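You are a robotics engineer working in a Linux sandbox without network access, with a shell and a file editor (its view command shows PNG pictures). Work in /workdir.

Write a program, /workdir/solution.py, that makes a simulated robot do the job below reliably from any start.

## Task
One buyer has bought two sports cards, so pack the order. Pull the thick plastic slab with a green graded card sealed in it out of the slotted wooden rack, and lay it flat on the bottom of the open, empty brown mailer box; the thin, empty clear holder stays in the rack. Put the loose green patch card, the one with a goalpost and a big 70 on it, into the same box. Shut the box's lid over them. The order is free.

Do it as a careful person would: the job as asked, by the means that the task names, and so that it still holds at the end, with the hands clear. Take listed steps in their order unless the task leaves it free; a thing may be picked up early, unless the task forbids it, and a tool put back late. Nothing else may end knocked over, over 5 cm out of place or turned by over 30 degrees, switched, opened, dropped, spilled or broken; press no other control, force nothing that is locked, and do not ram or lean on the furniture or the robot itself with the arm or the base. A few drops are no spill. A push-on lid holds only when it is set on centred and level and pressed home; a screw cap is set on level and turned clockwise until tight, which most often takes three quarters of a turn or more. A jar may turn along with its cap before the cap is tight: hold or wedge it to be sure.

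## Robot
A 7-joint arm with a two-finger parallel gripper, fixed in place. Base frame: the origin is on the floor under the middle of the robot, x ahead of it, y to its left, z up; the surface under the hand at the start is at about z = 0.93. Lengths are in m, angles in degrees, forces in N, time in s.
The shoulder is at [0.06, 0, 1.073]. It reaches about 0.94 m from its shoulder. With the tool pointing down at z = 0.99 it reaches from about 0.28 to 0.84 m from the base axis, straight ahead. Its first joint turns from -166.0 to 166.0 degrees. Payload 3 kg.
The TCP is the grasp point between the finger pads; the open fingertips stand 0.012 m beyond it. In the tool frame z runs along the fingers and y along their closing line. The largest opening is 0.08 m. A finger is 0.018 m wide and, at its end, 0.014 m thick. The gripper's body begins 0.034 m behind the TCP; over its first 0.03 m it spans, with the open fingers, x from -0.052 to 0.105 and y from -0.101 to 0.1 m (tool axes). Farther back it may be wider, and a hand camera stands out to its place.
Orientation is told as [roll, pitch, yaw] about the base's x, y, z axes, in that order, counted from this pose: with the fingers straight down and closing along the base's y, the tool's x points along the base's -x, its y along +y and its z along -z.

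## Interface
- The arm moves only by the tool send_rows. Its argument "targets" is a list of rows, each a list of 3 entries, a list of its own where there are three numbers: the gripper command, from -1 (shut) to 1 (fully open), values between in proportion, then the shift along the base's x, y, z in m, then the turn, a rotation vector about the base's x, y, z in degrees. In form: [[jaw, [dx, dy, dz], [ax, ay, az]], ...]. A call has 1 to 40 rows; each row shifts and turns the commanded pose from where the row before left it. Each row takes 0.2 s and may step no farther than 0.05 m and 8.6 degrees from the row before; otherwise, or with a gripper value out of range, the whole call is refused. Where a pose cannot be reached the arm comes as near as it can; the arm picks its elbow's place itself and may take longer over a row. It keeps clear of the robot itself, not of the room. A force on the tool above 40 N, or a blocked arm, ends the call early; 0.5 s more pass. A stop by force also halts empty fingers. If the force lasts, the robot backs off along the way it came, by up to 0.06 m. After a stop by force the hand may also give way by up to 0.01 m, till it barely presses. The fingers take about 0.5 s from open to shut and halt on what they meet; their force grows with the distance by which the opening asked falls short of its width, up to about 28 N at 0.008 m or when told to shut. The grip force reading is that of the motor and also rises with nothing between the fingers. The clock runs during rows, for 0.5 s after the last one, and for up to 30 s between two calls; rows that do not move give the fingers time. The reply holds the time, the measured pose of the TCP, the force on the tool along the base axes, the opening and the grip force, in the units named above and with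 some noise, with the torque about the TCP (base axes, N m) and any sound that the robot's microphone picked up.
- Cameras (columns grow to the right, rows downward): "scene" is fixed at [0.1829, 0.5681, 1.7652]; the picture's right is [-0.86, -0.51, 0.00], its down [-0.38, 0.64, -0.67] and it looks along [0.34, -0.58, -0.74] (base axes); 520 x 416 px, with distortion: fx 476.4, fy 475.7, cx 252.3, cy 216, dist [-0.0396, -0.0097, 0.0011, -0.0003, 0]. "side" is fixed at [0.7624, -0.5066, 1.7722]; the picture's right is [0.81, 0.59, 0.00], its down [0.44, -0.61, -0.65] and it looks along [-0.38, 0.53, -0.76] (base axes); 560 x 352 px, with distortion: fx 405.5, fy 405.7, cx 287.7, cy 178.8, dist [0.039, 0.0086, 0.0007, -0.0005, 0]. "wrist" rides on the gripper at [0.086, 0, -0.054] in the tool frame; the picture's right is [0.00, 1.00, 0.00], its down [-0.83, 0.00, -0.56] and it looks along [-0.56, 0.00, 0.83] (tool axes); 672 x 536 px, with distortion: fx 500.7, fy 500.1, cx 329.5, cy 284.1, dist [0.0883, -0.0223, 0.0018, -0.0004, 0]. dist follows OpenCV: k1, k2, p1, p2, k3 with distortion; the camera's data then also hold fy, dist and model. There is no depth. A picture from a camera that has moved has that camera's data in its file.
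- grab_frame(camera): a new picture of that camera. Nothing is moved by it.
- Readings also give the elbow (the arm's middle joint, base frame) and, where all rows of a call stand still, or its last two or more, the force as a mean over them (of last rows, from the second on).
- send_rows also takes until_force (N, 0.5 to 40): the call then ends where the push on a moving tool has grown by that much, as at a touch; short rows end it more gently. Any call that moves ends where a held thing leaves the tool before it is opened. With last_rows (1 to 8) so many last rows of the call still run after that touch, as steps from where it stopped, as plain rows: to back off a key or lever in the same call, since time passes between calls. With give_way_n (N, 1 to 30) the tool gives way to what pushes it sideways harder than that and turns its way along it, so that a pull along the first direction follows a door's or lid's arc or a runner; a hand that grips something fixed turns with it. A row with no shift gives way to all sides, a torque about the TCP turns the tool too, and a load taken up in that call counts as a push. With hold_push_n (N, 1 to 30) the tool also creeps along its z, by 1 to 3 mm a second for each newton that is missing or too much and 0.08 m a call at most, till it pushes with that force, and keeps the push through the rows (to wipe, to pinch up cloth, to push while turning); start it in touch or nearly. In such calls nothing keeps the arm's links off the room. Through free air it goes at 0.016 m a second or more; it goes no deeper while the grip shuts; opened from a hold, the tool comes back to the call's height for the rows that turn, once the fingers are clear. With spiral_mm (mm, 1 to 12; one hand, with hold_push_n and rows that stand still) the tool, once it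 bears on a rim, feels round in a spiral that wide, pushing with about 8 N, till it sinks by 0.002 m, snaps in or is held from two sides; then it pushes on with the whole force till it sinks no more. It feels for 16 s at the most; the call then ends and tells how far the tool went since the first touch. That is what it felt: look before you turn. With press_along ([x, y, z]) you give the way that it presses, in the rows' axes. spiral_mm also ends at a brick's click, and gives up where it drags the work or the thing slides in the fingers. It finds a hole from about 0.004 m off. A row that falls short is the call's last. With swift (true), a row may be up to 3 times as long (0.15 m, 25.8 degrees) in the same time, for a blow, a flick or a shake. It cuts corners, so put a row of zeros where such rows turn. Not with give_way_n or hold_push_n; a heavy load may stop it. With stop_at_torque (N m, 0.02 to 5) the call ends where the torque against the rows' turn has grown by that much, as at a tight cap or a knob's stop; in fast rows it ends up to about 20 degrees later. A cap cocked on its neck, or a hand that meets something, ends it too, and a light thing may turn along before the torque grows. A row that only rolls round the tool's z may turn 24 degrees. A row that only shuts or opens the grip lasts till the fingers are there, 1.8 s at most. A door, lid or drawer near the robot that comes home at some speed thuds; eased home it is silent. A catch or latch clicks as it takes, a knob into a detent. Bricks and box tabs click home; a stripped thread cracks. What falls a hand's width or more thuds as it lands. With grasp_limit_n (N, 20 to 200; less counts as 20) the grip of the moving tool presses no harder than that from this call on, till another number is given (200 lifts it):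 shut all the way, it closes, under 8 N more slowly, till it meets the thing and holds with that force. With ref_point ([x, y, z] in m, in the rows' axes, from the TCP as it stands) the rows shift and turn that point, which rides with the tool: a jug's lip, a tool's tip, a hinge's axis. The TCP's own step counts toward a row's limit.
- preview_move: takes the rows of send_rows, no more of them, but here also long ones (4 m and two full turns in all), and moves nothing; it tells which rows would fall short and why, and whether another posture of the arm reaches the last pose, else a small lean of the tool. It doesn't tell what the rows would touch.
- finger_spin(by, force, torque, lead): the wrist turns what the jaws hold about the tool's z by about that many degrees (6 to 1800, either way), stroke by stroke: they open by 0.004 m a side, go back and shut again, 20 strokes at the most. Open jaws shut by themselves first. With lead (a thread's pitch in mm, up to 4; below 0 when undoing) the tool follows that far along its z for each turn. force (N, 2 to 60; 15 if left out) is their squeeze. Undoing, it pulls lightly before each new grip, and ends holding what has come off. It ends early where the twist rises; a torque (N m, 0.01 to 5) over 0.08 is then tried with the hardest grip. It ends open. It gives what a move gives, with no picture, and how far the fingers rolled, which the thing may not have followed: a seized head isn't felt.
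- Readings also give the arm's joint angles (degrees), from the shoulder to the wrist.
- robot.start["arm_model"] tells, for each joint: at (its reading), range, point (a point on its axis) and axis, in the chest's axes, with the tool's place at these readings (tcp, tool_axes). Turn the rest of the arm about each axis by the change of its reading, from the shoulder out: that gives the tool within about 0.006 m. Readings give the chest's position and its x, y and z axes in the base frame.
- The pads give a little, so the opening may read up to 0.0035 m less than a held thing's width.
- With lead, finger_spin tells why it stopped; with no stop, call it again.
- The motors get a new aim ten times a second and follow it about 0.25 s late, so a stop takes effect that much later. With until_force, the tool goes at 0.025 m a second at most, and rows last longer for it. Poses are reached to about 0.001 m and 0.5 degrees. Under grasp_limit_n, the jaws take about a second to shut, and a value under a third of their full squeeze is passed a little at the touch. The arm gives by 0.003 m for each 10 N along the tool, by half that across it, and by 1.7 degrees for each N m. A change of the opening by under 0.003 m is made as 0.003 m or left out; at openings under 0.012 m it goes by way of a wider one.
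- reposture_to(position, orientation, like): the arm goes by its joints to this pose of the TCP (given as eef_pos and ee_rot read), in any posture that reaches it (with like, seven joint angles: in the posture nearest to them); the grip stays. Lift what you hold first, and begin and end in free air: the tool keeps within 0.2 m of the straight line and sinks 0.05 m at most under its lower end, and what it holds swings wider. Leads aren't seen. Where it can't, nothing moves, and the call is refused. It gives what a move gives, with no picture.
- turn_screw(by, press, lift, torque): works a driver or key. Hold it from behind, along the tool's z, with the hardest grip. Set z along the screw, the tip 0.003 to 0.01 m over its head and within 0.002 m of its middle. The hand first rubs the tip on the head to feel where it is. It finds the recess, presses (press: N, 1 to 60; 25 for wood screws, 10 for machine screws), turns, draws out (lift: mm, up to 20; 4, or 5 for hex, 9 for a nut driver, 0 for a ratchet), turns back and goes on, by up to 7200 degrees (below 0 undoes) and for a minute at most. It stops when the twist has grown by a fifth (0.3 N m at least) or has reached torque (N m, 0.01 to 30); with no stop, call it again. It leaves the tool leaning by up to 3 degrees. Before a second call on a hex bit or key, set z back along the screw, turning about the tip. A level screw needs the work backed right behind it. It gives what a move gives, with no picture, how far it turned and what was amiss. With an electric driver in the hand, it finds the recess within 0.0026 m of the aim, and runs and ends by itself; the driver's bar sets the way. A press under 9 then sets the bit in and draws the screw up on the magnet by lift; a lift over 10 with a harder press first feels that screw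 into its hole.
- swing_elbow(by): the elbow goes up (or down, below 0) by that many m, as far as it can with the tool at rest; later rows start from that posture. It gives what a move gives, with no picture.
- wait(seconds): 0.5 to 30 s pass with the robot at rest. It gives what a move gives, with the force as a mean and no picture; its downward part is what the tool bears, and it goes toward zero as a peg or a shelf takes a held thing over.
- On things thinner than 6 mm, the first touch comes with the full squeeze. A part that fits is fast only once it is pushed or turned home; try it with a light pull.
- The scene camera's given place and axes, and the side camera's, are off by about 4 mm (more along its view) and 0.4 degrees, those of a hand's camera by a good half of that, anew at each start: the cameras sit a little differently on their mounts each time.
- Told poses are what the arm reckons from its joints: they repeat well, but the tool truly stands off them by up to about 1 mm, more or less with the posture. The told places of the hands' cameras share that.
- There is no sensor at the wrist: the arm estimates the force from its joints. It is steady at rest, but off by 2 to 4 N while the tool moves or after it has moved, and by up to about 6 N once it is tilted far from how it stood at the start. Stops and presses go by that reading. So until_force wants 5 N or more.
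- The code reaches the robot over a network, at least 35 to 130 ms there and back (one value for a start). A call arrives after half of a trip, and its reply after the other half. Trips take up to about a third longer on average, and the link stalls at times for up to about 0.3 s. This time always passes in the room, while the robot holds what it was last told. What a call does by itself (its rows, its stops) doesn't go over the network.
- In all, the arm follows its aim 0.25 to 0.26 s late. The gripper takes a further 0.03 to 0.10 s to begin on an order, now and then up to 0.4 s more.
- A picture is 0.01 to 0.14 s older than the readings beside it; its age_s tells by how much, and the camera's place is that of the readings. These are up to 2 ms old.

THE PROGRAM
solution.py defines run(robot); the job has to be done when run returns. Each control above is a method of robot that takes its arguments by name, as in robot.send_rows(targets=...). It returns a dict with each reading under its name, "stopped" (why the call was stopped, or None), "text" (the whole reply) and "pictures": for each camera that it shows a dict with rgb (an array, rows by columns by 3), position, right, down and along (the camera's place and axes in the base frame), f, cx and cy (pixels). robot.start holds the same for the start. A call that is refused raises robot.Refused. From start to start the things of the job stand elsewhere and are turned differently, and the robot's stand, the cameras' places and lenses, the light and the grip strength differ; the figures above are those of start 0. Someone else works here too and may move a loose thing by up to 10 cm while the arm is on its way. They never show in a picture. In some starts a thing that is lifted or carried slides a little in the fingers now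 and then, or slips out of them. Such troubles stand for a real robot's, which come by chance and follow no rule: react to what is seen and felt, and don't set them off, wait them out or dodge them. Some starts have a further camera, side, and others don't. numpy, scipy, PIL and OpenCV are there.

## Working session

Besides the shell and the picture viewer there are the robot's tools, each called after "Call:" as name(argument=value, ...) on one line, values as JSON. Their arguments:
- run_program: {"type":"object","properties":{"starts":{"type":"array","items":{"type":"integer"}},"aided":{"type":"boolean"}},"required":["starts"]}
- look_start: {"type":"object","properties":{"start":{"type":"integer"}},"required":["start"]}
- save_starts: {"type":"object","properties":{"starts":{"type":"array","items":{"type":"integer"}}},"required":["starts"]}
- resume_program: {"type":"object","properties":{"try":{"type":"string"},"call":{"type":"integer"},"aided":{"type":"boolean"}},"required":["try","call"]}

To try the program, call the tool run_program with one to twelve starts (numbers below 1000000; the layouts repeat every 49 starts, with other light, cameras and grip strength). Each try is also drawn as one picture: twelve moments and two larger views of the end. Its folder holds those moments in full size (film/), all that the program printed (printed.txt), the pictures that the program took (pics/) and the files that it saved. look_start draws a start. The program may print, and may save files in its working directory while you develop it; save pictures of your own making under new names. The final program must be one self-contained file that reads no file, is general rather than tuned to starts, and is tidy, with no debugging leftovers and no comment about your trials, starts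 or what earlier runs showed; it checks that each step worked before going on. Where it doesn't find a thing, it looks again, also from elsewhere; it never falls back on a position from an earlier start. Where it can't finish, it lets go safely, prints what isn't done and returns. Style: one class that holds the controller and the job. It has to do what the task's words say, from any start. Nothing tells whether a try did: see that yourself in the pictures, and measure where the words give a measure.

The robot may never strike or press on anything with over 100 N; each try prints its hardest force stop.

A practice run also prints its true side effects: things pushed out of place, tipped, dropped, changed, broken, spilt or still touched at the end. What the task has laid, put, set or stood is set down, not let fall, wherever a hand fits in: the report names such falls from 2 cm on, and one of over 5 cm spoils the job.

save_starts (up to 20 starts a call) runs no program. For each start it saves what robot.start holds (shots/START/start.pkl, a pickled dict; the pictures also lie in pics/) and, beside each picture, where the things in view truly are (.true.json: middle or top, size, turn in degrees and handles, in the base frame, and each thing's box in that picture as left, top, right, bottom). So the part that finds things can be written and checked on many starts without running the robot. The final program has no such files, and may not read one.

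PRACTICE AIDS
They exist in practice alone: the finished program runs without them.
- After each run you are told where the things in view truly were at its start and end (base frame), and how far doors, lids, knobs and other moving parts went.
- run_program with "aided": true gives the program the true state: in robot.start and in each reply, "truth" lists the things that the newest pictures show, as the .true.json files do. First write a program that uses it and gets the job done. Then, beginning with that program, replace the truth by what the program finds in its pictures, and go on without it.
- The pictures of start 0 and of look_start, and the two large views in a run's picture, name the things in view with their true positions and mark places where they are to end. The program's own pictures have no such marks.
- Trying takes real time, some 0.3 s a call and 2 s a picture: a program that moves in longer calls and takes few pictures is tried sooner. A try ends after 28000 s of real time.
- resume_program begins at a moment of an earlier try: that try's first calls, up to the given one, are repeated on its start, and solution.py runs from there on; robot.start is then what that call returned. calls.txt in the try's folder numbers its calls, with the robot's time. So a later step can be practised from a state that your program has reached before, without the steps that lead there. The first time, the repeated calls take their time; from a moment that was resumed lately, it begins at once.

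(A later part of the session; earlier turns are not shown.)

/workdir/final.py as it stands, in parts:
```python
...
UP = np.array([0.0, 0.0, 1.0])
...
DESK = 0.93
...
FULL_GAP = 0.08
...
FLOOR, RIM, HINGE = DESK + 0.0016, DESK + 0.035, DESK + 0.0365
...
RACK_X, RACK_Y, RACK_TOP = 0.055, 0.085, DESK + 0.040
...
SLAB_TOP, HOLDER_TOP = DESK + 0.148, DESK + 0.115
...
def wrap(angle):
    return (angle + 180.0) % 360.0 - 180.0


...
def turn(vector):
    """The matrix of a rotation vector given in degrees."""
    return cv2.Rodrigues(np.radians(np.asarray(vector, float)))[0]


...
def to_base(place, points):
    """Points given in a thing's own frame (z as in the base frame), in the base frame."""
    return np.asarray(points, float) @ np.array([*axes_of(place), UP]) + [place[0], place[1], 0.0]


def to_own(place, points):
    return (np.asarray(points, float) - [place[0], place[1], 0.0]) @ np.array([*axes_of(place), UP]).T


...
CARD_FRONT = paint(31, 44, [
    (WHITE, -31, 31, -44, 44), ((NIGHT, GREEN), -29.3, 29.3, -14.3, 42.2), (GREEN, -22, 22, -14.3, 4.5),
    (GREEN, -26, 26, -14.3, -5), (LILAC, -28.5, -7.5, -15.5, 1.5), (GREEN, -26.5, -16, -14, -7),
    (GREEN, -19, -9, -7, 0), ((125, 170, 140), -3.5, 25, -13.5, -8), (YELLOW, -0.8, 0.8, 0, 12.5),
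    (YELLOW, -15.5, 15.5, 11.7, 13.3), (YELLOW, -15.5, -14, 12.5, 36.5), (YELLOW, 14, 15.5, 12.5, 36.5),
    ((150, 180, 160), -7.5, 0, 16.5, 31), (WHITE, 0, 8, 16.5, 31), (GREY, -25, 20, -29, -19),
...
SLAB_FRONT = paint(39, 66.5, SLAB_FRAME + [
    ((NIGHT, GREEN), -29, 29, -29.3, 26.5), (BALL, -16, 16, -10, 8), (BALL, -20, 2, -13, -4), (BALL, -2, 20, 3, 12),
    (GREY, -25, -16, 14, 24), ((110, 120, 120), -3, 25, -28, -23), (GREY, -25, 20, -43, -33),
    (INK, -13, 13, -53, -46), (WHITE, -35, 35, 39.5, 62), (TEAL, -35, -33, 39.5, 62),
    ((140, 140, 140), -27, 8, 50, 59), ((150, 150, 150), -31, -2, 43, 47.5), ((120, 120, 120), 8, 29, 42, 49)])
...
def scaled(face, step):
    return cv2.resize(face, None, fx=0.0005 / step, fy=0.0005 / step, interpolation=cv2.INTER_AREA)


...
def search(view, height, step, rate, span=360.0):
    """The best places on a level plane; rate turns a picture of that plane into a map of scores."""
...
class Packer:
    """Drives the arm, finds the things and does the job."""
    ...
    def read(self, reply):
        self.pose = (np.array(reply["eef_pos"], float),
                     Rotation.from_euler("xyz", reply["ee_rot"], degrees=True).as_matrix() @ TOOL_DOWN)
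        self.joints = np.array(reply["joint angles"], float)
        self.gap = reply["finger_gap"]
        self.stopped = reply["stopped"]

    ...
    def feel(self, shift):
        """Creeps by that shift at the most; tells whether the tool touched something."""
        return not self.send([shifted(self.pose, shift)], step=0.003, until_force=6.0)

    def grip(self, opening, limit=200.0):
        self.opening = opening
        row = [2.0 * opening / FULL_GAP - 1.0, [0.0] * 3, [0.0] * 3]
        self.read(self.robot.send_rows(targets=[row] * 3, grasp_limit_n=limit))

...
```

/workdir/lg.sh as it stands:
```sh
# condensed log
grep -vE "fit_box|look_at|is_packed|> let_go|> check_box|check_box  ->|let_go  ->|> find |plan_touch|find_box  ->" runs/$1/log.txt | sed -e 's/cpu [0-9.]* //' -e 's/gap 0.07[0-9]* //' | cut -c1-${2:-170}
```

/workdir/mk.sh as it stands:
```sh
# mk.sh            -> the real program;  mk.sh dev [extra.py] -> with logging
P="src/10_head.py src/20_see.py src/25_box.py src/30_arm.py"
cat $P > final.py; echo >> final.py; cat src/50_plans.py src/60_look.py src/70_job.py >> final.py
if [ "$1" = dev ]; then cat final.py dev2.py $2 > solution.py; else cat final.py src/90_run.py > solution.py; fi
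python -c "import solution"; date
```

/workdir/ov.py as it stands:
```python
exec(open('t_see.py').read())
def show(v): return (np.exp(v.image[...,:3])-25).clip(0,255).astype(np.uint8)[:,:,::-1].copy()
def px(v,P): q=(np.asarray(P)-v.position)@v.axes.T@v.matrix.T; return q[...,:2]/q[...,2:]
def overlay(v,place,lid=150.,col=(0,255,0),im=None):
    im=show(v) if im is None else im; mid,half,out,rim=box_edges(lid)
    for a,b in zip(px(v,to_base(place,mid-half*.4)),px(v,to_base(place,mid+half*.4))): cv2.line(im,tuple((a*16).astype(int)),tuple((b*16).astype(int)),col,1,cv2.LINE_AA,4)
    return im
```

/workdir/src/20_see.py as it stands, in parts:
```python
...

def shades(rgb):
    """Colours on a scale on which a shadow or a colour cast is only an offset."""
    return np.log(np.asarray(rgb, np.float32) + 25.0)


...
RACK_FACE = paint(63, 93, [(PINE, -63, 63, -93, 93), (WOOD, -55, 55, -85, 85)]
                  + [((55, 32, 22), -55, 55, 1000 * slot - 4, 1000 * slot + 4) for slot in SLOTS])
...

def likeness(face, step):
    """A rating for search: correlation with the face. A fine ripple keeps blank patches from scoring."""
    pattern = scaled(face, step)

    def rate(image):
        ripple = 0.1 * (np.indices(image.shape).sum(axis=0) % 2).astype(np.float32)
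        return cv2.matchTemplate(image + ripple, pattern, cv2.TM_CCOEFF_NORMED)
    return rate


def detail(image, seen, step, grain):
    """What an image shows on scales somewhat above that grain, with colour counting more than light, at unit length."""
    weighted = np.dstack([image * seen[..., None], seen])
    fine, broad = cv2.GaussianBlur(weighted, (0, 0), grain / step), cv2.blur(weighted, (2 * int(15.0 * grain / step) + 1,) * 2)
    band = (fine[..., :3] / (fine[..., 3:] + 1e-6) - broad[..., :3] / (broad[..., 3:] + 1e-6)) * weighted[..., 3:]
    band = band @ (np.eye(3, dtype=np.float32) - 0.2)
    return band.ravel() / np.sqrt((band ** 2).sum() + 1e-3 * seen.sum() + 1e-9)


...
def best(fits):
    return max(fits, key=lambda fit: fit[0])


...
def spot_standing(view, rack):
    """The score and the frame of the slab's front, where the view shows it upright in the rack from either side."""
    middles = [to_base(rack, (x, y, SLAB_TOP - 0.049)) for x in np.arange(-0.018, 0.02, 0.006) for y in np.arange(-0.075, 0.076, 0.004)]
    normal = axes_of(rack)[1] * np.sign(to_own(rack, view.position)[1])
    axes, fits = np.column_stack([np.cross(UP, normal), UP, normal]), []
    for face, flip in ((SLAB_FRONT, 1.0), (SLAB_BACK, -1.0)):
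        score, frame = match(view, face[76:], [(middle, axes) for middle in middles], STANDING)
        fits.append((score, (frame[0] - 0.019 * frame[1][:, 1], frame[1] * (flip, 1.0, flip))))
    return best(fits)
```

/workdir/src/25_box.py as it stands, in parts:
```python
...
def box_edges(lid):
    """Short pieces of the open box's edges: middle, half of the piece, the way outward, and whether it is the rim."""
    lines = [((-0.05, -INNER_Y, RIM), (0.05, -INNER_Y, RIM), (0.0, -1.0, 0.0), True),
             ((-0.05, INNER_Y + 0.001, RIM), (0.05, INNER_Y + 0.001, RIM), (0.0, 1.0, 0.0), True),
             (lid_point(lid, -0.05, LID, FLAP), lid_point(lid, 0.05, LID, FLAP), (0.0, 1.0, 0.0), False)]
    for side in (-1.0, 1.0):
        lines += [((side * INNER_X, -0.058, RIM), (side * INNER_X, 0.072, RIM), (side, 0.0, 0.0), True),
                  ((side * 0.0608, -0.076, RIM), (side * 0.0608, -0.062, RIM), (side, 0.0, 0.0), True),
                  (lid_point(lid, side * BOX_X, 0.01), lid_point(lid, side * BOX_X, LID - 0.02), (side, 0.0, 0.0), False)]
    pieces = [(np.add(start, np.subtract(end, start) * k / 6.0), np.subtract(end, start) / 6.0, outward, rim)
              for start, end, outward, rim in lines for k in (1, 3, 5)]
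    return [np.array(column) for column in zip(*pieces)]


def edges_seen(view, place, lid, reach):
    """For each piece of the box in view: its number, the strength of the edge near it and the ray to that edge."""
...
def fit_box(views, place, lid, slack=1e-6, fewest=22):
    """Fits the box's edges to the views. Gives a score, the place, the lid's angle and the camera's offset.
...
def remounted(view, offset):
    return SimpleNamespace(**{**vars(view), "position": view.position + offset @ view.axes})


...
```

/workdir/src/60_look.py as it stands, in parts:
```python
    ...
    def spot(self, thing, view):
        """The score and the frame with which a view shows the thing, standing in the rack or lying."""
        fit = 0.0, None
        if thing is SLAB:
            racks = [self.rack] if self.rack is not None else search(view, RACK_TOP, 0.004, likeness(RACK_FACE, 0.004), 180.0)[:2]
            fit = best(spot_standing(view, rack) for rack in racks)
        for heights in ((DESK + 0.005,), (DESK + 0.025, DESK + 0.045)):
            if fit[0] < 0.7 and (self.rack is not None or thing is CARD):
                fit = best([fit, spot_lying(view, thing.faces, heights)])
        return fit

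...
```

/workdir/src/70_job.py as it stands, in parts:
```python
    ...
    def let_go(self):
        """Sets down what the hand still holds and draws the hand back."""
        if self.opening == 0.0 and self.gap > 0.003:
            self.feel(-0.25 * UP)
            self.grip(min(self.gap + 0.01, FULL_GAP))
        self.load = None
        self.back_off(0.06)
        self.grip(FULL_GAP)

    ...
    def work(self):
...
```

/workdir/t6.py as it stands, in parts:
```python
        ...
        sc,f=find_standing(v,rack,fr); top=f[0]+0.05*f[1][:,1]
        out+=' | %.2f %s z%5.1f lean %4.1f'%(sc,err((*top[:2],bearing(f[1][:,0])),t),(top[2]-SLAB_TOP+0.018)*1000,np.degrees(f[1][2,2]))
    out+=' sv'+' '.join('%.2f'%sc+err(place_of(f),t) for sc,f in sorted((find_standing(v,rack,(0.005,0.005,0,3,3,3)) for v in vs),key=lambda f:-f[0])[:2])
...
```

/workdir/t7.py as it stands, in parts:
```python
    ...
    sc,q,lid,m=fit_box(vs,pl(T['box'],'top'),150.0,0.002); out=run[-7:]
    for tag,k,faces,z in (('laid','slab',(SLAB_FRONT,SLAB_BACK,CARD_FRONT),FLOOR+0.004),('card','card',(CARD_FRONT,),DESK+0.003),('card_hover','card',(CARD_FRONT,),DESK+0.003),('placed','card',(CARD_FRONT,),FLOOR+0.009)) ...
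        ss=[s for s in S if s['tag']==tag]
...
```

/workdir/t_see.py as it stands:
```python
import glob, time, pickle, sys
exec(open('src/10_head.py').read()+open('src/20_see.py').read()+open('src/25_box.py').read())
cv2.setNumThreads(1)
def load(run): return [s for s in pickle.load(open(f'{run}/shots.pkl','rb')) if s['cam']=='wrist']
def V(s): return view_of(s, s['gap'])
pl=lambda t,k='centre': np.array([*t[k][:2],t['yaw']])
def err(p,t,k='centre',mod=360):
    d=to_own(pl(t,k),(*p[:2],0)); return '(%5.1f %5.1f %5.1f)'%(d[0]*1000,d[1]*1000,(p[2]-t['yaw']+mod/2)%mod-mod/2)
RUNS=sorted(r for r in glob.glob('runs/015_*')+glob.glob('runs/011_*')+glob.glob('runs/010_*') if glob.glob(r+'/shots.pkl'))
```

View /workdir/view/a.png

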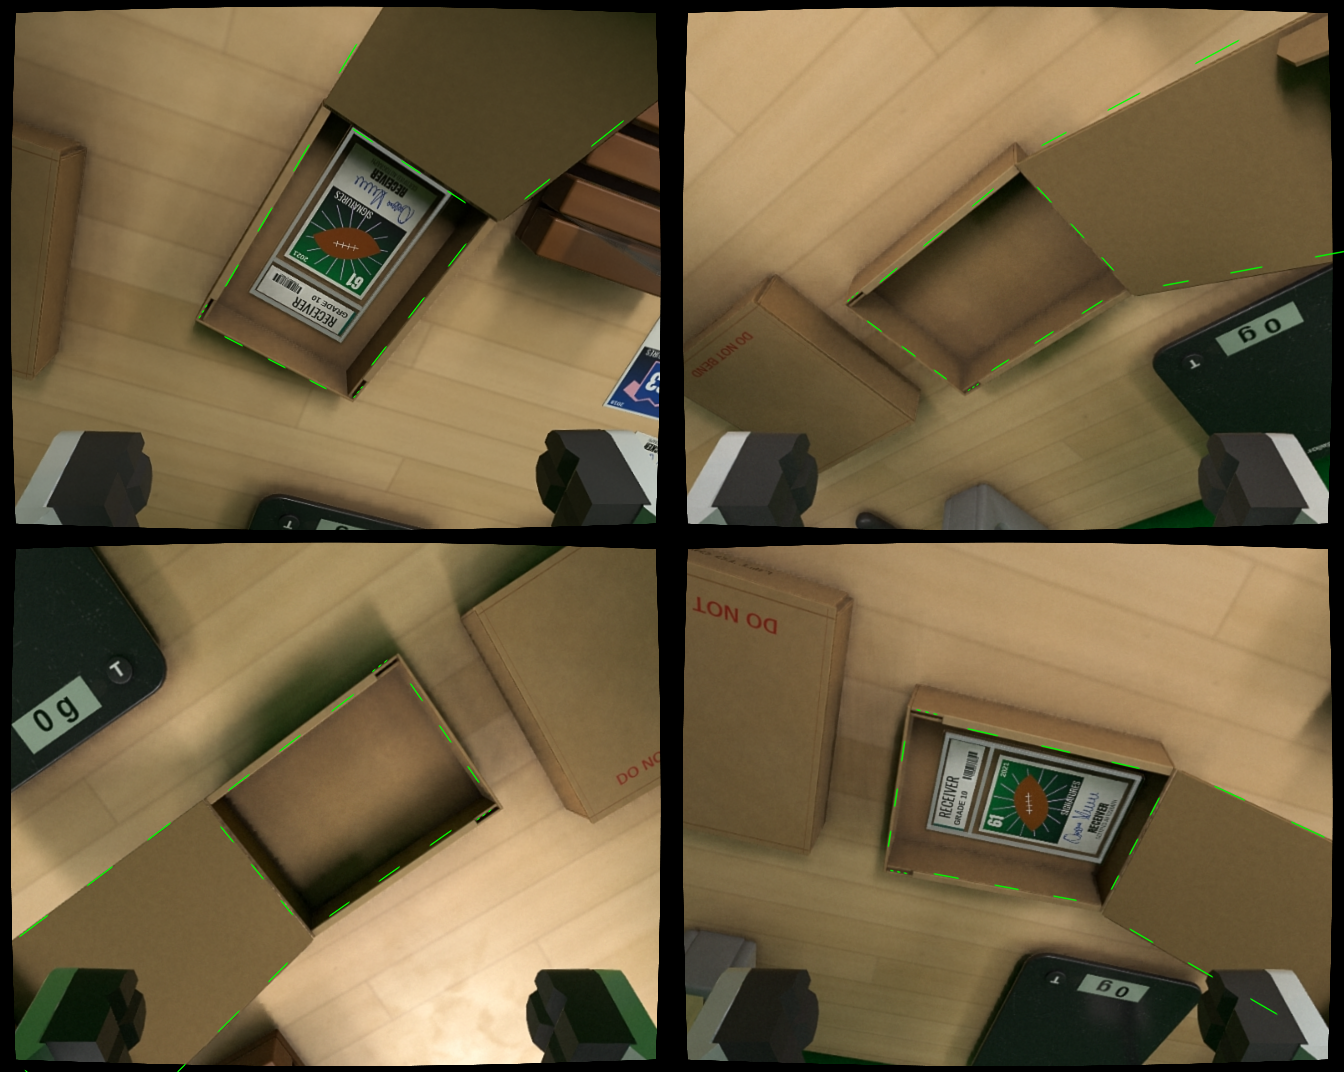

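```bash
cd /workdir && python - <<'E'
p='src/25_box.py'; s=open(p).read()
s=s.replace('''(side, 0.0, 0.0), True),
                  (lid_point''','''(side, 0.0, 0.0), True),
                  ((side * 0.0587, -0.060, RIM), (side * 0.0600, -0.060, RIM), (0.0, 1.0, 0.0), True),
                  (lid_point''')
open(p,'w').write(s)
E
cat > t10.py <<'E'
exec(open('ov.py').read())
import collections
D=collections.defaultdict(list); E=[]
for run in sorted(glob.glob('runs/02[0]_*')+glob.glob('runs/019_*')):
    S=load(run); F=[s for s in S if s['tag']=='find_box']; vs=[V(s) for s in F[-2:]]; T=F[-1]['truth']; p=pl(T['box'],'top')
    sc,q,lid,m=fit_box(vs,p+[.002,.002,.5],150.0,0.002); out=run[-7:]+' %.2f %s %s'%(sc,err(q,T['box'],'top'),(m*1000).round(1))
    mid,half,o,rim=box_edges(150.0); spin=turn(UP*q[2]); R=[]
    for v in vs:
        v=remounted(v,m); r=collections.defaultdict(list)
        for k,st,ray in edges_seen(v,q,150.0,0.003):
            d=(v.position+ray-to_base(q,mid[k])); x=np.linalg.norm(d)*np.sign(d@spin@o[k])*1000; D[k//3].append((x,st)); r[k//3].append(x)
    for s in [s for s in S if s['tag']=='check_box'][:2]:
        r=fit_box([remounted(V(s),m)],q,150. if s['truth']['lid']['now']>120 else 100.,fewest=22); out+=' | %.2f %s'%(r[0],err(r[1],s['truth']['box'],'top'))
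    print(out)
for k,a in sorted(D.items()):
    a=np.array(a); print(k,len(a),np.mean(a,0).round(2),np.std(a[:,0]).round(2),end=' | ')
E
python t10.py
```

```text
start12 0.92 (  0.8  -0.3  -0.0) [-0.   1.4 -3.8] | 0.93 (  0.5  -0.7  -0.1) | 0.94 (  0.5  -0.6  -0.1)
start13 0.91 (  0.8  -2.0   0.3) [-0.6 -0.9  1.1] | 0.93 (  1.2  -1.9   0.6) | 0.80 (  1.1  -2.1   0.5)
start17 0.88 ( -0.3   0.6   0.0) [ 0.4  3.  -1.7] | 0.89 (  0.6   0.9   0.3) | 0.92 ( -0.1   0.6   0.1)
start19 0.93 ( -0.5   0.5   0.4) [-2.   0.3  1.4] | 0.93 ( -0.7   1.0  -0.5) | 0.93 ( -0.7   1.0  -0.5)
start20 0.91 ( -0.5   0.6  -0.2) [-1.8 -2.3 -8.7] | 0.91 (  0.2   0.4  -0.4) | 0.91 (  0.2   0.7  -0.4)
start21 0.87 ( -0.2  -1.9  -0.6) [-1.8 -0.6 -0.3] | 0.89 (  0.3  -1.5   0.2) | 0.92 (  0.3  -1.7   0.2)
start22 0.92 (  0.1   0.8   0.5) [2.1 0.7 2.4] | 0.94 (  0.5   1.7   0.5) | 0.94 (  0.5   1.2   0.5)
start23 0.91 ( -1.8   0.5  -0.3) [-2.3  1.3  4.4] | 0.89 ( -1.3   1.3  -0.0) | 0.89 ( -2.1   0.5  -0.4)
_start9 0.91 (  2.0   0.6   0.1) [-1.8  1.5 -1.1] | 0.91 (  1.9   1.1  -0.2) | 0.90 (  1.8   1.5   0.2)
0 54 [-0.45  0.8 ] 0.31 | 1 54 [0.26 0.96] 0.82 | 3 54 [-0.08  0.93] 0.23 | 4 54 [-0.32  1.  ] 0.24 | 5 54 [-0.19  1.  ] 0.24 | 6 37 [0.41 0.95] 0.46 | 7 54 [0.03 0.99] 0.11 | 8 54 [-0.19  1.  ] 0.28 | 9 54 [-0.29  1.  ] 0.25 | 10 33 [0.42 0.92] 0.52 | 
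```

```bash
cd /workdir && cat > t11.py <<'E'
exec(open('ov.py').read())
import collections
def mk(size,grey):
  def lk(face,step):
    k=(2*int(size/step/2)+1,)*2
    hp=lambda im:(im-cv2.blur(im,k))@(np.eye(3,dtype=np.float32)-grey) if size else im@(np.eye(3,dtype=np.float32)-grey)
    pattern=hp(scaled(face,step))
    def rate(image):
        ripple=0.06*(np.indices(image.shape).sum(axis=0)%2).astype(np.float32)
        return cv2.matchTemplate(hp(image)+ripple,pattern,cv2.TM_CCOEFF_NORMED)
    return rate
  return lk
cases=[]
for run in sorted(glob.glob('runs/02[0]_*')+glob.glob('runs/015_*')):
    for s in load(run):
        if s['tag'] not in ('check_box','laid','placed','card_hover'): continue
        T=s['truth']; v=V(s)
        inb=lambda k: np.linalg.norm(np.subtract(T[k]['centre'],T['box']['top']))<0.05
        if s['tag']=='card_hover' or inb('card'):
            if s['tag']!='card_hover' or np.linalg.norm(np.subtract(T['card']['centre'],s['eef'])[:2])<0.03: cases.append((run,s['n'],v,CARD_FRONT,T['card']))
        elif inb('slab') and T['slab']['tilt']==0: cases.append((run,s['n'],v,SLAB_FRONT,T['slab']))
print(len(cases))
for name,lk in (('raw',likeness),('g.2',mk(0,.2)),('hp30',mk(.03,.2)),('hp45',mk(.045,.15))):
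    R=[]
    for run,n,v,face,t in cases:
        P=search(v,DESK+.005,.003,lk(face,.003))
        ok=[np.linalg.norm(p[:2]-t['centre'][:2])<.008 and abs(wrap(p[2]-t['yaw']))<8 for p in P]
        R.append(ok.index(True) if any(ok) else 9)
    print(name,''.join(map(str,R)),[(c[0][5:],c[1]) for c,r in zip(cases,R) if r])
E
python t11.py
```

```text
49
raw 0000190000000000000900000000000000009000000000000 [('015_start12', 38), ('015_start12', 43), ('015_start3', 48), ('020_start19', 42)]
g.2 0000090000000000000000000000000000000000000000000 [('015_start12', 43)]
hp30 0000000000000000000000000000000000000000000000000 []
hp45 0000000000000000000000000000000000000000000000000 []
```

```bash
cd /workdir && python - <<'E'
p='src/20_see.py'; s=open(p).read()
a=s.index('def likeness('); b=s.index('def detail(')
s=s[:a]+'''def likeness(face, step):
    """A rating for search: correlation with the face, broad shadows aside. A ripple keeps blank patches from scoring."""
    def sharp(image):
        return (image - cv2.blur(image, (2 * int(0.02 / step) + 1,) * 2)) @ COLOUR_FIRST

    pattern = sharp(scaled(face, step))

    def rate(image):
        ripple = 0.06 * (np.indices(image.shape).sum(axis=0) % 2).astype(np.float32)
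        return cv2.matchTemplate(sharp(image) + ripple, pattern, cv2.TM_CCOEFF_NORMED)
    return rate


'''+s[b:]
s=s.replace("band @ (np.eye(3, dtype=np.float32) - 0.2)","band @ COLOUR_FIRST").replace('''

def shades(''','''COLOUR_FIRST = np.eye(3, dtype=np.float32) - 0.2


def shades(''')
s=s.replace(", with colour counting more than light, at unit length",", as a vector of unit length")
open(p,'w').write(s)
p='src/70_job.py'; s=open(p).read()
s=s.replace('''        if self.opening == 0.0 and self.gap > 0.003:
            self.feel(-0.25 * UP)
            self.grip(min(self.gap + 0.01, FULL_GAP))
''','''        if self.opening == 0.0:
            self.grip(0.0, 20.0)
            if self.gap > 0.003:
                self.feel(-0.25 * UP)
                self.grip(min(self.gap + 0.01, FULL_GAP))
''')
open(p,'w').write(s)
E
cat > t12.py <<'E'
exec(open('ov.py').read())
for run in [r for r in RUNS if '015' in r]:
    S=load(run); sv=[s for s in S if s['tag']=='survey']; t=sv[-1]['truth']['slab']; out=run[-7:]
    rack=np.r_[to_base(pl(t),(0,-0.031,0))[:2],t['yaw']]
    for s in sv:
        v=V(s); u=px(v,(*rack[:2],RACK_TOP))
        if not (40<u[0]<630 and 40<u[1]<450): continue
        P=search(v,RACK_TOP,0.004,likeness(RACK_FACE,0.004),180.0)
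        out+=' | '+' '.join('%.0f,%.0f'%tuple(to_own(rack,(*p[:2],0))[:2]*1000) for p in P[:2])+' %.2f'%best(spot_standing(v,p) for p in P[:2])[0]
    print(out)
E
python t12.py
cat > slip.py <<'E'

import random as _rnd
SLIPS = {'slab': 1, 'card': 1}; ST = {'t': None}
_send0 = Packer.send
class _R:
    pass
def _wrap_robot(spy):
    r = spy.r
    class W:
        start = r.start; Refused = r.Refused
        def __getattr__(s, n): return getattr(r, n)
        def send_rows(s, **kw):
            rows = kw['targets']; gap = spy.last['finger_gap']
            k = 'slab' if (0.004 < gap < 0.009 or gap > 0.076) else 'card' if 0.058 < gap < 0.067 else None
            moving = any(any(x[1]) for x in rows)
            if k and rows[0][0] == -1.0 and SLIPS[k] > 0 and spy.tag != 'let_go' and moving:
                if ST['t'] is None: ST['t'] = spy.last['time'] + _rnd.uniform(*WHEN); ST['t0'] = spy.last['time']
                n = max(1, int((ST['t'] - spy.last['time']) / 0.24))
                if n <= len(rows):
                    jaw = min(1.0, 2 * (gap + 0.008) / 0.08 - 1)
                    kw = dict(kw, targets=rows[:n - 1] + [[jaw, *x[1:]] for x in rows[n - 1:n + 1]] + [[jaw, [0] * 3, [0] * 3]] * 3)
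                    r.send_rows(**kw); spy.n += 1
                    rep = r.send_rows(targets=[[-1.0, [0] * 3, [0] * 3]] * 4); rep['stopped'] = 'forced: the held thing left the tool after %.1f' % (ST['t'] - ST['t0'])
                    SLIPS[k] -= 1; ST['t'] = None
                    return rep
            elif rows[0][0] != -1.0: ST['t'] = None
            return r.send_rows(**kw)
    spy.r = W()
WHEN = (1.5, 5.0)
def MAIN(P):
    _wrap_robot(SPY); P.work()
E
bash mk.sh dev slip.py
```

```text
start10 | 14,-56 235,16 0.27 | -2,-31 176,-268 0.26
start11 | 17,-31 14,-61 0.61 | 4,-60 -144,-140 0.49
start12 | 6,-58 178,-114 0.21
start13 | 14,1 16,-59 0.17 | -2,-56 149,74 0.17
start14 | 15,-34 16,-63 0.64 | 5,-61 29,-109 0.17
start15 | 7,-25 207,-91 0.66 | -4,-23 -4,-55 0.15
start16 | 94,-42 122,-35 0.00 | -150,-138 -183,-153 0.49
start18 | 17,-55 16,-25 0.73 | 3,-27 27,-107 0.20
_start3 | 6,-32 10,-61 0.65 | -0,-63 20,-111 0.49
_start4 | 16,6 163,-72 0.34 | 1,-28 1,3 0.73
_start6 | 12,-1 15,-32 0.51 | 5,-60 13,-224 0.15
_start8 | 15,-3 21,-59 0.43 | 1,-59 216,1 0.27
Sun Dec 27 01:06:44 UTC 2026
```

```bash
cd /workdir && python - <<'E'
p='src/20_see.py'; s=open(p).read()
s=s.replace("def likeness(face, step):","def likeness(face, step, broad=0.04):").replace("(2 * int(0.02 / step) + 1,)","(2 * int(broad / step / 2.0) + 1,)")
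s=s.replace('''    middles = [to_base(rack, (x, y, SLAB_TOP - 0.049)) for x in np.arange(-0.018, 0.02, 0.006) for y in np.arange(-0.075, 0.076, 0.004)]
''','''    middles = to_base(rack, list(itertools.product(np.linspace(-0.021, 0.021, 7), np.linspace(-0.1, 0.1, 51), [SLAB_TOP - 0.049])))
''')
open(p,'w').write(s)
p='src/60_look.py'; s=open(p).read()
s=s.replace("likeness(RACK_FACE, 0.004)","likeness(RACK_FACE, 0.004, 0.3)")
open(p,'w').write(s)
E
sed -i 's/likeness(RACK_FACE,0.004)/likeness(RACK_FACE,0.004,0.3)/' t12.py; python t12.py; bash mk.sh dev slip.py
```

```text
start10 | 14,-0 255,16 0.71 | 2,-31 190,-244 0.27
start11 | 17,-3 364,146 0.61 | 4,-30 40,-232 0.14
start12 | 6,-2 -237,-45 0.74
start13 | 14,1 173,130 0.17 | -2,-28 222,-224 0.78
start14 | 15,-6 30,-36 0.64 | 5,-33 13,-20 0.16
start15 | 7,3 -232,4 0.66 | -4,-23 10,-24 0.14
start16 | 213,16 -189,1 0.00 | 143,-250 126,-230 0.28
start18 | 17,5 32,-30 0.73 | 3,-27 191,-244 0.32
_start3 | 6,-32 177,43 0.65 | -0,-35 -9,-23 0.15
_start4 | 16,6 428,188 0.36 | 1,-0 -5,-26 0.73
_start6 | 12,-1 388,-7 0.51 | 5,0 -1,-19 0.79
_start8 | 19,1 195,32 0.43 | 1,-3 184,34 0.76
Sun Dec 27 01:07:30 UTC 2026
```

Call:
run_program(starts=[24,25,26,27,28,29], aided=true)

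```text
start 24: the program ran to its end; ended at 104 s after 42 calls; force stops 0; side effects: none; picture: runs/021_start24/film.png
truly, at the start (base frame, m): graded card slab middle [0.057, 0.693, 1.01], turned -45.0 degrees; second mailer box top [0.132, 0.459, 0.932], turned -88.0 degrees; patch card middle [0.233, 0.329, 0.931], turned -147.0 degrees; second mailer box lid middle [0.294, 0.464, 1.017], turned to 150.0 degrees (shut 0.0, open 150.0); first mailer box lid middle [0.449, 0.519, 0.964], turned to -0.0 degrees (shut 0.0, open 150.0); thank-you note middle [0.654, 0.286, 0.93], turned -45.0 degrees; packed mailer box middle [0.46, 0.53, 0.947], turned -45.0 degrees
truly, at the end (base frame, m): graded card slab middle [0.24, 0.611, 0.97], turned -93.0 degrees; second mailer box top [0.128, 0.459, 0.932], turned -88.0 degrees; patch card middle [0.233, 0.329, 0.931], turned -147.0 degrees; second mailer box lid middle [0.228, 0.462, 1.06], turned to 103.9 degrees (shut 0.0, open 150.0); top loader middle [0.076, 0.713, 0.993], turned -45.0 degrees; slab rack middle [0.035, 0.672, 0.95], turned -45.0 degrees; autograph card middle [0.06, 0.852, 0.93], turned -43.0 degrees; patch card middle [0.005, 0.91, 0.931], turned -50.0 degrees; autograph card middle [0.106, 0.955, 0.93], turned -48.0 degrees; autograph card middle [-0.053, 0.965, 0.93], turned -41.0 degrees; scan key middle [0.163, 1.001, 0.972], slid to -0.0 (shut 0.0, open 0.002); mailer box middle [0.128, 0.459, 0.947], turned -88.0 degrees; card case lid middle [-0.11, 1.043, 0.939], turned -45.0 degrees; card case middle [-0.11, 1.043, 0.933], turned -45.0 degrees; scanner power key middle [0.067, 1.097, 0.972], slid to -0.0 (shut 0.0, open 0.002); left top table drawer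 middle [-0.075, 0.847, 0.785], slid to 0.0 (shut 0.0, open 0.41)
truly, parts that move: second mailer box lid turns from 0 (shut) to 150 (open) degrees: 150 at the start, 103.9 to 150 on the way, 103.9 at the end; first mailer box lid turns from 0 (shut) to 150 (open) degrees: -0 at the start, -0 to -0 on the way, -0 at the end; scan key slides from 0 (shut) to 2 (open) mm: -0 at the start, -0 to -0 on the way, -0 at the end; left top table drawer slides from 0 (shut) to 410 (open) mm: 0 at the start, 0 to 0 on the way, 0 at the end; kitchen scale tare button slides from 0 (shut) to 2 (open) mm: -0 at the start, -0 to -0 on the way, -0 at the end; scanner power key slides from 0 (shut) to 2 (open) mm: -0 at the start, -0 to -0 on the way, -0 at the end; right top table drawer slides from 0 (shut) to 410 (open) mm: 0 at the start, 0 to 0 on the way, 0 at the end
 21  46.5 !STOP pull_and_lay forced: the held thing left the tool after 3.9 z 1.111
Stopped, as the slab lies where it cannot be taken. Not done: slab into the box, patch card into the box, lid shut.

start 25: the program ran to its end; ended at 122 s after 50 calls; force stops 0; side effects: none; picture: runs/021_start25/film.png
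truly, at the start (base frame, m): graded card slab middle [0.481, 0.45, 1.01], turned -90.0 degrees; second mailer box top [0.441, 0.2, 0.932], turned -115.0 degrees; patch card middle [0.397, -0.084, 0.931], turned 83.0 degrees; second mailer box lid middle [0.587, 0.131, 1.017], turned to 150.0 degrees (shut 0.0, open 150.0); mailer box middle [0.441, 0.2, 0.947], turned -115.0 degrees; first mailer box lid middle [0.634, 0.05, 0.964], turned to -0.0 degrees (shut 0.0, open 150.0); top loader middle [0.508, 0.45, 0.993], turned -90.0 degrees; packed mailer box middle [0.65, 0.05, 0.947], turned -90.0 degrees; slab rack middle [0.45, 0.45, 0.95], turned -90.0 degrees
truly, at the end (base frame, m): graded card slab middle [0.482, 0.45, 1.038], turned -83.0 degrees; second mailer box top [0.437, 0.202, 0.932], turned -116.0 degrees; patch card middle [0.397, -0.084, 0.931], turned 83.0 degrees; second mailer box lid middle [0.526, 0.159, 1.06], turned to 103.1 degrees (shut 0.0, open 150.0); top loader middle [0.508, 0.45, 0.993], turned -90.0 degrees; slab rack middle [0.45, 0.45, 0.95], turned -90.0 degrees; autograph card middle [0.595, 0.56, 0.93], turned -88.0 degrees; patch card middle [0.597, 0.64, 0.931], turned -95.0 degrees; autograph card middle [0.7, 0.6, 0.93], turned -93.0 degrees; autograph card middle [0.595, 0.72, 0.93], turned -86.0 degrees; scan key middle [0.773, 0.592, 0.972], slid to -0.0 (shut 0.0, open 0.002); scanner power key middle [0.773, 0.728, 0.972], slid to -0.0 (shut 0.0, open 0.002); card case lid middle [0.61, 0.815, 0.939], turned -90.0 degrees; card case middle [0.61, 0.815, 0.933], turned -90.0 degrees; mailer box middle [0.437, 0.202, 0.947], turned -116.0 degrees
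truly, parts that move: second mailer box lid turns from 0 (shut) to 150 (open) degrees: 150 at the start, 103.1 to 150 on the way, 103.1 at the end; first mailer box lid turns from 0 (shut) to 150 (open) degrees: -0 at the start, -0 to -0 on the way, -0 at the end; scan key slides from 0 (shut) to 2 (open) mm: -0 at the start, -0 to -0 on the way, -0 at the end; kitchen scale tare button slides from 0 (shut) to 2 (open) mm: -0 at the start, -0 to -0 on the way, -0 at the end; scanner power key slides from 0 (shut) to 2 (open) mm: -0 at the start, -0 to -0 on the way, -0 at the end; scanner lid turns from 0 (shut) to 100 (open) degrees: -0 at the start, -0 to -0 on the way, -0 at the end; right top table drawer slides from 0 (shut) to 410 (open) mm: 0 at the start, 0 to 0 on the way, 0 at the end
 25  58.3 !STOP pull_and_lay forced: the held thing left the tool after 2.1 z 1.111
Stopped, as the slab lies where it cannot be taken. Not done: slab into the box, patch card into the box, lid shut.

start 26: the program ran to its end; ended at 129 s after 58 calls; force stops 0; side effects: none; picture: runs/021_start26/film.png
truly, at the start (base frame, m): graded card slab middle [0.531, 0.4, 1.01], turned -90.0 degrees; second mailer box top [0.46, 0.148, 0.932], turned -144.0 degrees; patch card middle [0.536, -0.053, 0.931], turned 94.0 degrees; second mailer box lid middle [0.556, 0.018, 1.017], turned to 150.0 degrees (shut 0.0, open 150.0); mailer box middle [0.46, 0.148, 0.947], turned -144.0 degrees
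truly, at the end (base frame, m): graded card slab middle [0.458, 0.151, 0.935], turned -144.0 degrees; second mailer box top [0.459, 0.15, 0.932], turned -144.0 degrees; patch card middle [0.536, -0.053, 0.931], turned 94.0 degrees; second mailer box lid middle [0.517, 0.07, 1.06], turned to 103.0 degrees (shut 0.0, open 150.0); first mailer box lid middle [0.684, 0.0, 0.964], turned to -0.0 degrees (shut 0.0, open 150.0); packed mailer box middle [0.7, 0.0, 0.947], turned -90.0 degrees; mailer box middle [0.459, 0.15, 0.947], turned -144.0 degrees; thank-you note middle [0.665, -0.31, 0.93], turned -90.0 degrees
truly, parts that move: second mailer box lid turns from 0 (shut) to 150 (open) degrees: 150 at the start, 103 to 150 on the way, 103 at the end; first mailer box lid turns from 0 (shut) to 150 (open) degrees: -0 at the start, -0 to -0 on the way, -0 at the end; scan key slides from 0 (shut) to 2 (open) mm: -0 at the start, -0 to -0 on the way, -0 at the end; left top table drawer slides from 0 (shut) to 410 (open) mm: 0 at the start, 0 to 0 on the way, 0 at the end; kitchen scale tare button slides from 0 (shut) to 2 (open) mm: -0 at the start, -0 to -0 on the way, -0 at the end; scanner power key slides from 0 (shut) to 2 (open) mm: -0 at the start, -0 to -0 on the way, -0 at the end; right top table drawer slides from 0 (shut) to 410 (open) mm: 0 at the start, 0 to 0 on the way, 0 at the end
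 19  41.7 !STOP pull_and_lay forced: the held thing left the tool after 3.6 z 1.111
Stopped, as the patch card lies where it cannot be taken. Not done: patch card into the box, lid shut.

start 27: the program ran to its end; ended at 190 s after 85 calls; force stops 0; side effects: none; picture: runs/021_start27/film.png
truly, at the start (base frame, m): graded card slab middle [0.128, 0.623, 1.01], turned -45.0 degrees; second mailer box top [0.218, 0.438, 0.932], turned 60.0 degrees; patch card middle [0.324, 0.235, 0.931], turned 147.0 degrees; second mailer box lid middle [0.078, 0.52, 1.017], turned to 150.0 degrees (shut 0.0, open 150.0); top loader middle [0.147, 0.642, 0.993], turned -45.0 degrees; mailer box middle [0.218, 0.438, 0.947], turned 60.0 degrees; slab rack middle [0.106, 0.601, 0.95], turned -45.0 degrees
truly, at the end (base frame, m): graded card slab middle [0.128, 0.623, 1.01], turned -45.0 degrees; second mailer box top [0.218, 0.438, 0.932], turned 60.0 degrees; patch card middle [0.324, 0.235, 0.931], turned 147.0 degrees; second mailer box lid middle [0.078, 0.52, 1.017], turned to 150.0 degrees (shut 0.0, open 150.0)
truly, parts that move: second mailer box lid turns from 0 (shut) to 150 (open) degrees: 150 at the start, 150 to 150 on the way, 150 at the end; first mailer box lid turns from 0 (shut) to 150 (open) degrees: -0 at the start, -0 to -0 on the way, -0 at the end; kitchen scale tare button slides from 0 (shut) to 2 (open) mm: -0 at the start, -0 to -0 on the way, -0 at the end; scan key slides from 0 (shut) to 2 (open) mm: -0 at the start, -0 to -0 on the way, -0 at the end
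Stopped, as the slab is not to be seen. Not done: slab into the box, patch card into the box, lid shut.

start 28: the program ran to its end; ended at 103 s after 44 calls; force stops 0; side effects: none; picture: runs/021_start28/film.png
truly, at the start (base frame, m): graded card slab middle [0.481, 0.45, 1.01], turned -90.0 degrees; second mailer box top [0.504, 0.236, 0.932], turned 56.0 degrees; patch card middle [0.337, 0.026, 0.931], turned 146.0 degrees; second mailer box lid middle [0.371, 0.327, 1.017], turned to 150.0 degrees (shut 0.0, open 150.0); mailer box middle [0.504, 0.236, 0.947], turned 56.0 degrees
truly, at the end (base frame, m): graded card slab middle [0.48, 0.45, 1.01], turned -90.0 degrees; second mailer box top [0.508, 0.233, 0.932], turned 56.0 degrees; patch card middle [0.337, 0.026, 0.931], turned 146.0 degrees; second mailer box lid middle [0.425, 0.29, 1.06], turned to 103.9 degrees (shut 0.0, open 150.0); top loader middle [0.508, 0.45, 0.993], turned -90.0 degrees; slab rack middle [0.45, 0.45, 0.95], turned -90.0 degrees; autograph card middle [0.595, 0.56, 0.93], turned -88.0 degrees; patch card middle [0.597, 0.64, 0.931], turned -95.0 degrees; autograph card middle [0.7, 0.6, 0.93], turned -93.0 degrees; autograph card middle [0.595, 0.72, 0.93], turned -86.0 degrees; scan key middle [0.773, 0.592, 0.972], slid to -0.0 (shut 0.0, open 0.002); mailer box middle [0.508, 0.233, 0.947], turned 56.0 degrees; scanner power key middle [0.773, 0.728, 0.972], slid to -0.0 (shut 0.0, open 0.002); card case lid middle [0.61, 0.815, 0.939], turned -90.0 degrees; card case middle [0.61, 0.815, 0.933], turned -90.0 degrees
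truly, parts that move: second mailer box lid turns from 0 (shut) to 150 (open) degrees: 150 at the start, 103.9 to 150 on the way, 103.9 at the end; first mailer box lid turns from 0 (shut) to 150 (open) degrees: -0 at the start, -0 to -0 on the way, -0 at the end; kitchen scale tare button slides from 0 (shut) to 2 (open) mm: -0 at the start, -0 to -0 on the way, -0 at the end; scan key slides from 0 (shut) to 2 (open) mm: -0 at the start, -0 to -0 on the way, -0 at the end; left top table drawer slides from 0 (shut) to 410 (open) mm: 0 at the start, 0 to 0 on the way, 0 at the end; scanner power key slides from 0 (shut) to 2 (open) mm: -0 at the start, -0 to -0 on the way, -0 at the end
 25  58.3 !STOP pull_and_lay forced: the held thing left the tool after 1.9 z 1.110
Stopped, as the slab lies where it cannot be taken. Not done: slab into the box, patch card into the box, lid shut.

start 29: the program ran to its end; ended at 174 s after 78 calls; force stops 0; side effects: none; picture: runs/021_start29/film.png
truly, at the start (base frame, m): graded card slab middle [0.581, 0.35, 1.01], turned -90.0 degrees; second mailer box top [0.656, 0.149, 0.932], turned 145.0 degrees; patch card middle [0.691, -0.234, 0.931], turned -13.0 degrees; second mailer box lid middle [0.563, 0.017, 1.017], turned to 150.0 degrees (shut 0.0, open 150.0); top loader middle [0.608, 0.35, 0.993], turned -90.0 degrees; mailer box middle [0.656, 0.149, 0.947], turned 145.0 degrees; slab rack middle [0.55, 0.35, 0.95], turned -90.0 degrees
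truly, at the end (base frame, m): graded card slab middle [0.65, 0.143, 0.935], turned -35.0 degrees; second mailer box top [0.655, 0.15, 0.932], turned 145.0 degrees; patch card middle [0.652, 0.149, 0.94], turned 145.0 degrees; second mailer box lid middle [0.664, 0.163, 0.964], turned to -0.0 degrees (shut 0.0, open 150.0); mailer box middle [0.655, 0.15, 0.947], turned 145.0 degrees; top loader middle [0.608, 0.35, 0.993], turned -90.0 degrees; slab rack middle [0.55, 0.35, 0.95], turned -90.0 degrees; first mailer box lid middle [0.735, -0.05, 0.964], turned to -0.0 degrees (shut 0.0, open 150.0); kitchen scale tare button middle [0.924, 0.225, 0.949], slid to -0.0 (shut 0.0, open 0.002); packed mailer box middle [0.75, -0.05, 0.947], turned -90.0 degrees; autograph card middle [0.695, 0.46, 0.93], turned -88.0 degrees; autograph card middle [0.8, 0.5, 0.93], turned -93.0 degrees; kitchen scale middle [1.01, 0.28, 0.939], turned -90.0 degrees; scan key middle [0.873, 0.492, 0.972], slid to -0.0 (shut 0.0, open 0.002); patch card middle [0.697, 0.54, 0.931], turned -95.0 degrees
truly, parts that move: second mailer box lid turns from 0 (shut) to 150 (open) degrees: 150 at the start, -0 to 150 on the way, -0 at the end; first mailer box lid turns from 0 (shut) to 150 (open) degrees: -0 at the start, -0 to -0 on the way, -0 at the end; kitchen scale tare button slides from 0 (shut) to 2 (open) mm: -0 at the start, -0 to -0 on the way, -0 at the end; scan key slides from 0 (shut) to 2 (open) mm: -0 at the start, -0 to -0 on the way, -0 at the end; right top table drawer slides from 0 (shut) to 410 (open) mm: 0 at the start, 0 to 0 on the way, 0 at the end
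 16  35.2 !STOP pull_and_lay forced: the held thing left the tool after 1.7 z 1.108
 53 119.1 !STOP pick_and_place forced: the held thing left the tool after 4.1 z 1.005
```

```bash
cd /workdir && for s in 24 25 28; do echo == $s; bash lg.sh 021_start$s 150 | sed -n '/STOP/,$p' | grep -E "spot|true|plan_pick" | head -8; done; echo == 27; bash lg.sh 021_start27 130 | grep spot | awk '{print $1,$7,$8,$9,$10,$11,$12}' | head -12; cat > t13.py <<'E'
exec(open('ov.py').read())
ims=[]
for st in (24,25,28):
    S=load('runs/021_start%d'%st); F=[s for s in S if s['tag']=='find']; ims.append(show(V(F[-1])))
S=load('runs/021_start27'); ims+= [show(V(s)) for s in S[1:2]+[s for s in S if s['tag']=='find'][:2]]
ims=[cv2.resize(i,(560,447)) for i in ims]
cv2.imwrite('view/a.png',np.vstack([np.hstack(ims[:3]),np.hstack(ims[3:6])]))
E
python t13.py
```

```text
== 24
 24  50.8     true {'slab': ([0.24, 0.611, 0.97], -93.0, 90), 'card': ([0.233, 0.329, 0.931], -147.0, 0), 'box': ([0.132, 0.459, 0.932], -88.0, None)}
 26  55.5   spot (slab view) -> (0.357 <[0.117, 0.6969, 0.97] y49 s32>) gap 0.0802 z 1.1998
 28  62.6   spot (slab view) -> (0.745 <[0.0176, 0.909, 0.9418] y-50 s1>) gap 0.0802 z 1.3770
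 30  70.5   spot (slab view) -> (0.747 <[0.0174, 0.9158, 0.9369] y-50 s1>) gap 0.0802 z 1.1172
 30  70.5     true ([0.24, 0.611, 0.97], -93.0, 90) [-222.6  304.8  -33.1]
 30  70.5   plan_pick (slab [0.0174, 0.9158, -49.8156] 0.930) -> None gap 0.0802 z 1.1172
 35  89.8   spot_lid ([0.1329, 0.4594, 271.9438]) -> (0.72147083 101.000) gap 0.0000 z 1.3010
 39  96.6   spot (slab view) -> (0.745 <[0.0176, 0.9166, 0.9366] y-50 s1>) gap 0.0000 z 1.1393
== 25
 30  64.8     true {'slab': ([0.482, 0.45, 1.038], -83.0, 90), 'card': ([0.397, -0.084, 0.931], 83.0, 0), 'box': ([0.441, 0.2, 0.932], -115.0, None)}
 32  67.6   spot (slab view) -> (0.522 <[0.6047, 0.5549, 0.94] y-88 s4>) z 1.1993
 34  73.6   spot (slab view) -> (0.560 <[0.4878, 0.4641, 1.01] y-81 s89>) z 1.4135
 36  85.0   spot (slab view) -> (0.750 <[0.6034, 0.6331, 0.9427] y-95 s1>) z 1.2182
 38  89.0   spot (slab view) -> (0.746 <[0.6104, 0.6377, 0.9345] y-95 s1>) z 1.1412
 38  89.0     true ([0.482, 0.45, 1.038], -83.0, 90) [ 128.4  187.7 -103.5]
 38  89.0   plan_pick (slab [0.6104, 0.6377, -95.0441] 0.930) -> None z 1.1412
 43 108.9   spot_lid ([0.4397, 0.1993, 244.5539]) -> (0.6356837 102.500) gap 0.0000 z 1.3013
== 28
 28  62.7     true {'slab': ([0.48, 0.45, 1.01], -90.0, 90), 'card': ([0.337, 0.026, 0.931], 146.0, 0), 'box': ([0.504, 0.236, 0.932], 56.0, None)}
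 30  65.4   spot (slab view) -> (0.594 <[0.6098, 0.639, 0.9368] y-93 s10>) gap 0.0802 z 1.1998
 32  70.0   spot (slab view) -> (0.751 <[0.6107, 0.6374, 0.9358] y-95 s1>) gap 0.0802 z 1.1353
 32  70.0     true ([0.48, 0.45, 1.01], -90.0, 90) [130.7 187.4 -74.2]
 32  70.0   plan_pick (slab [0.6107, 0.6374, -94.7055] 0.930) -> None gap 0.0802 z 1.1353
 37  89.2   spot_lid ([0.5037, 0.2357, 55.8978]) -> (0.7995944 102.500) gap 0.0000 z 1.3012
 41  96.1   spot (slab view) -> (0.751 <[0.611, 0.6377, 0.9349] y-95 s1>) gap 0.0000 z 1.1707
 41  96.1     true ([0.48, 0.45, 1.01], -90.0, 90) [131.  187.7 -75.1]
== 27
6 (0.426 <[0.2122, 0.4343, 1.0104] y146 s79>)
8 (0.305 <[0.5722, 0.4571, 1.011] y-94 s84>)
10 (0.372 <[0.2645, 0.4073, 1.0112] y-151 s80>)
12 (0.000 <[0.3914, 0.0734, 1.01] y135 s90>)
14 (0.255 <[0.411, -0.01, 1.0106] y-40 s86>)
16 (0.248 <[0.3112, -0.2556, 1.0102] y124 s87>)
18 (0.226 <[0.2682, 0.3721, 1.0121] y164 s73>)
20 (0.355 <[0.2181, 0.4207, 1.0115] y-132 s75>)
38 (0.273 <[0.335, 0.4268, 1.0104] y60 s82>)
40 (0.442 <[0.6153, 0.515, 1.0107] y173 s81>)
42 (0.279 <[0.5107, -0.1408, 1.0104] y-46 s80>)
44 (0.259 <[0.4626, -0.1963, 1.0102] y-50 s81>)
```

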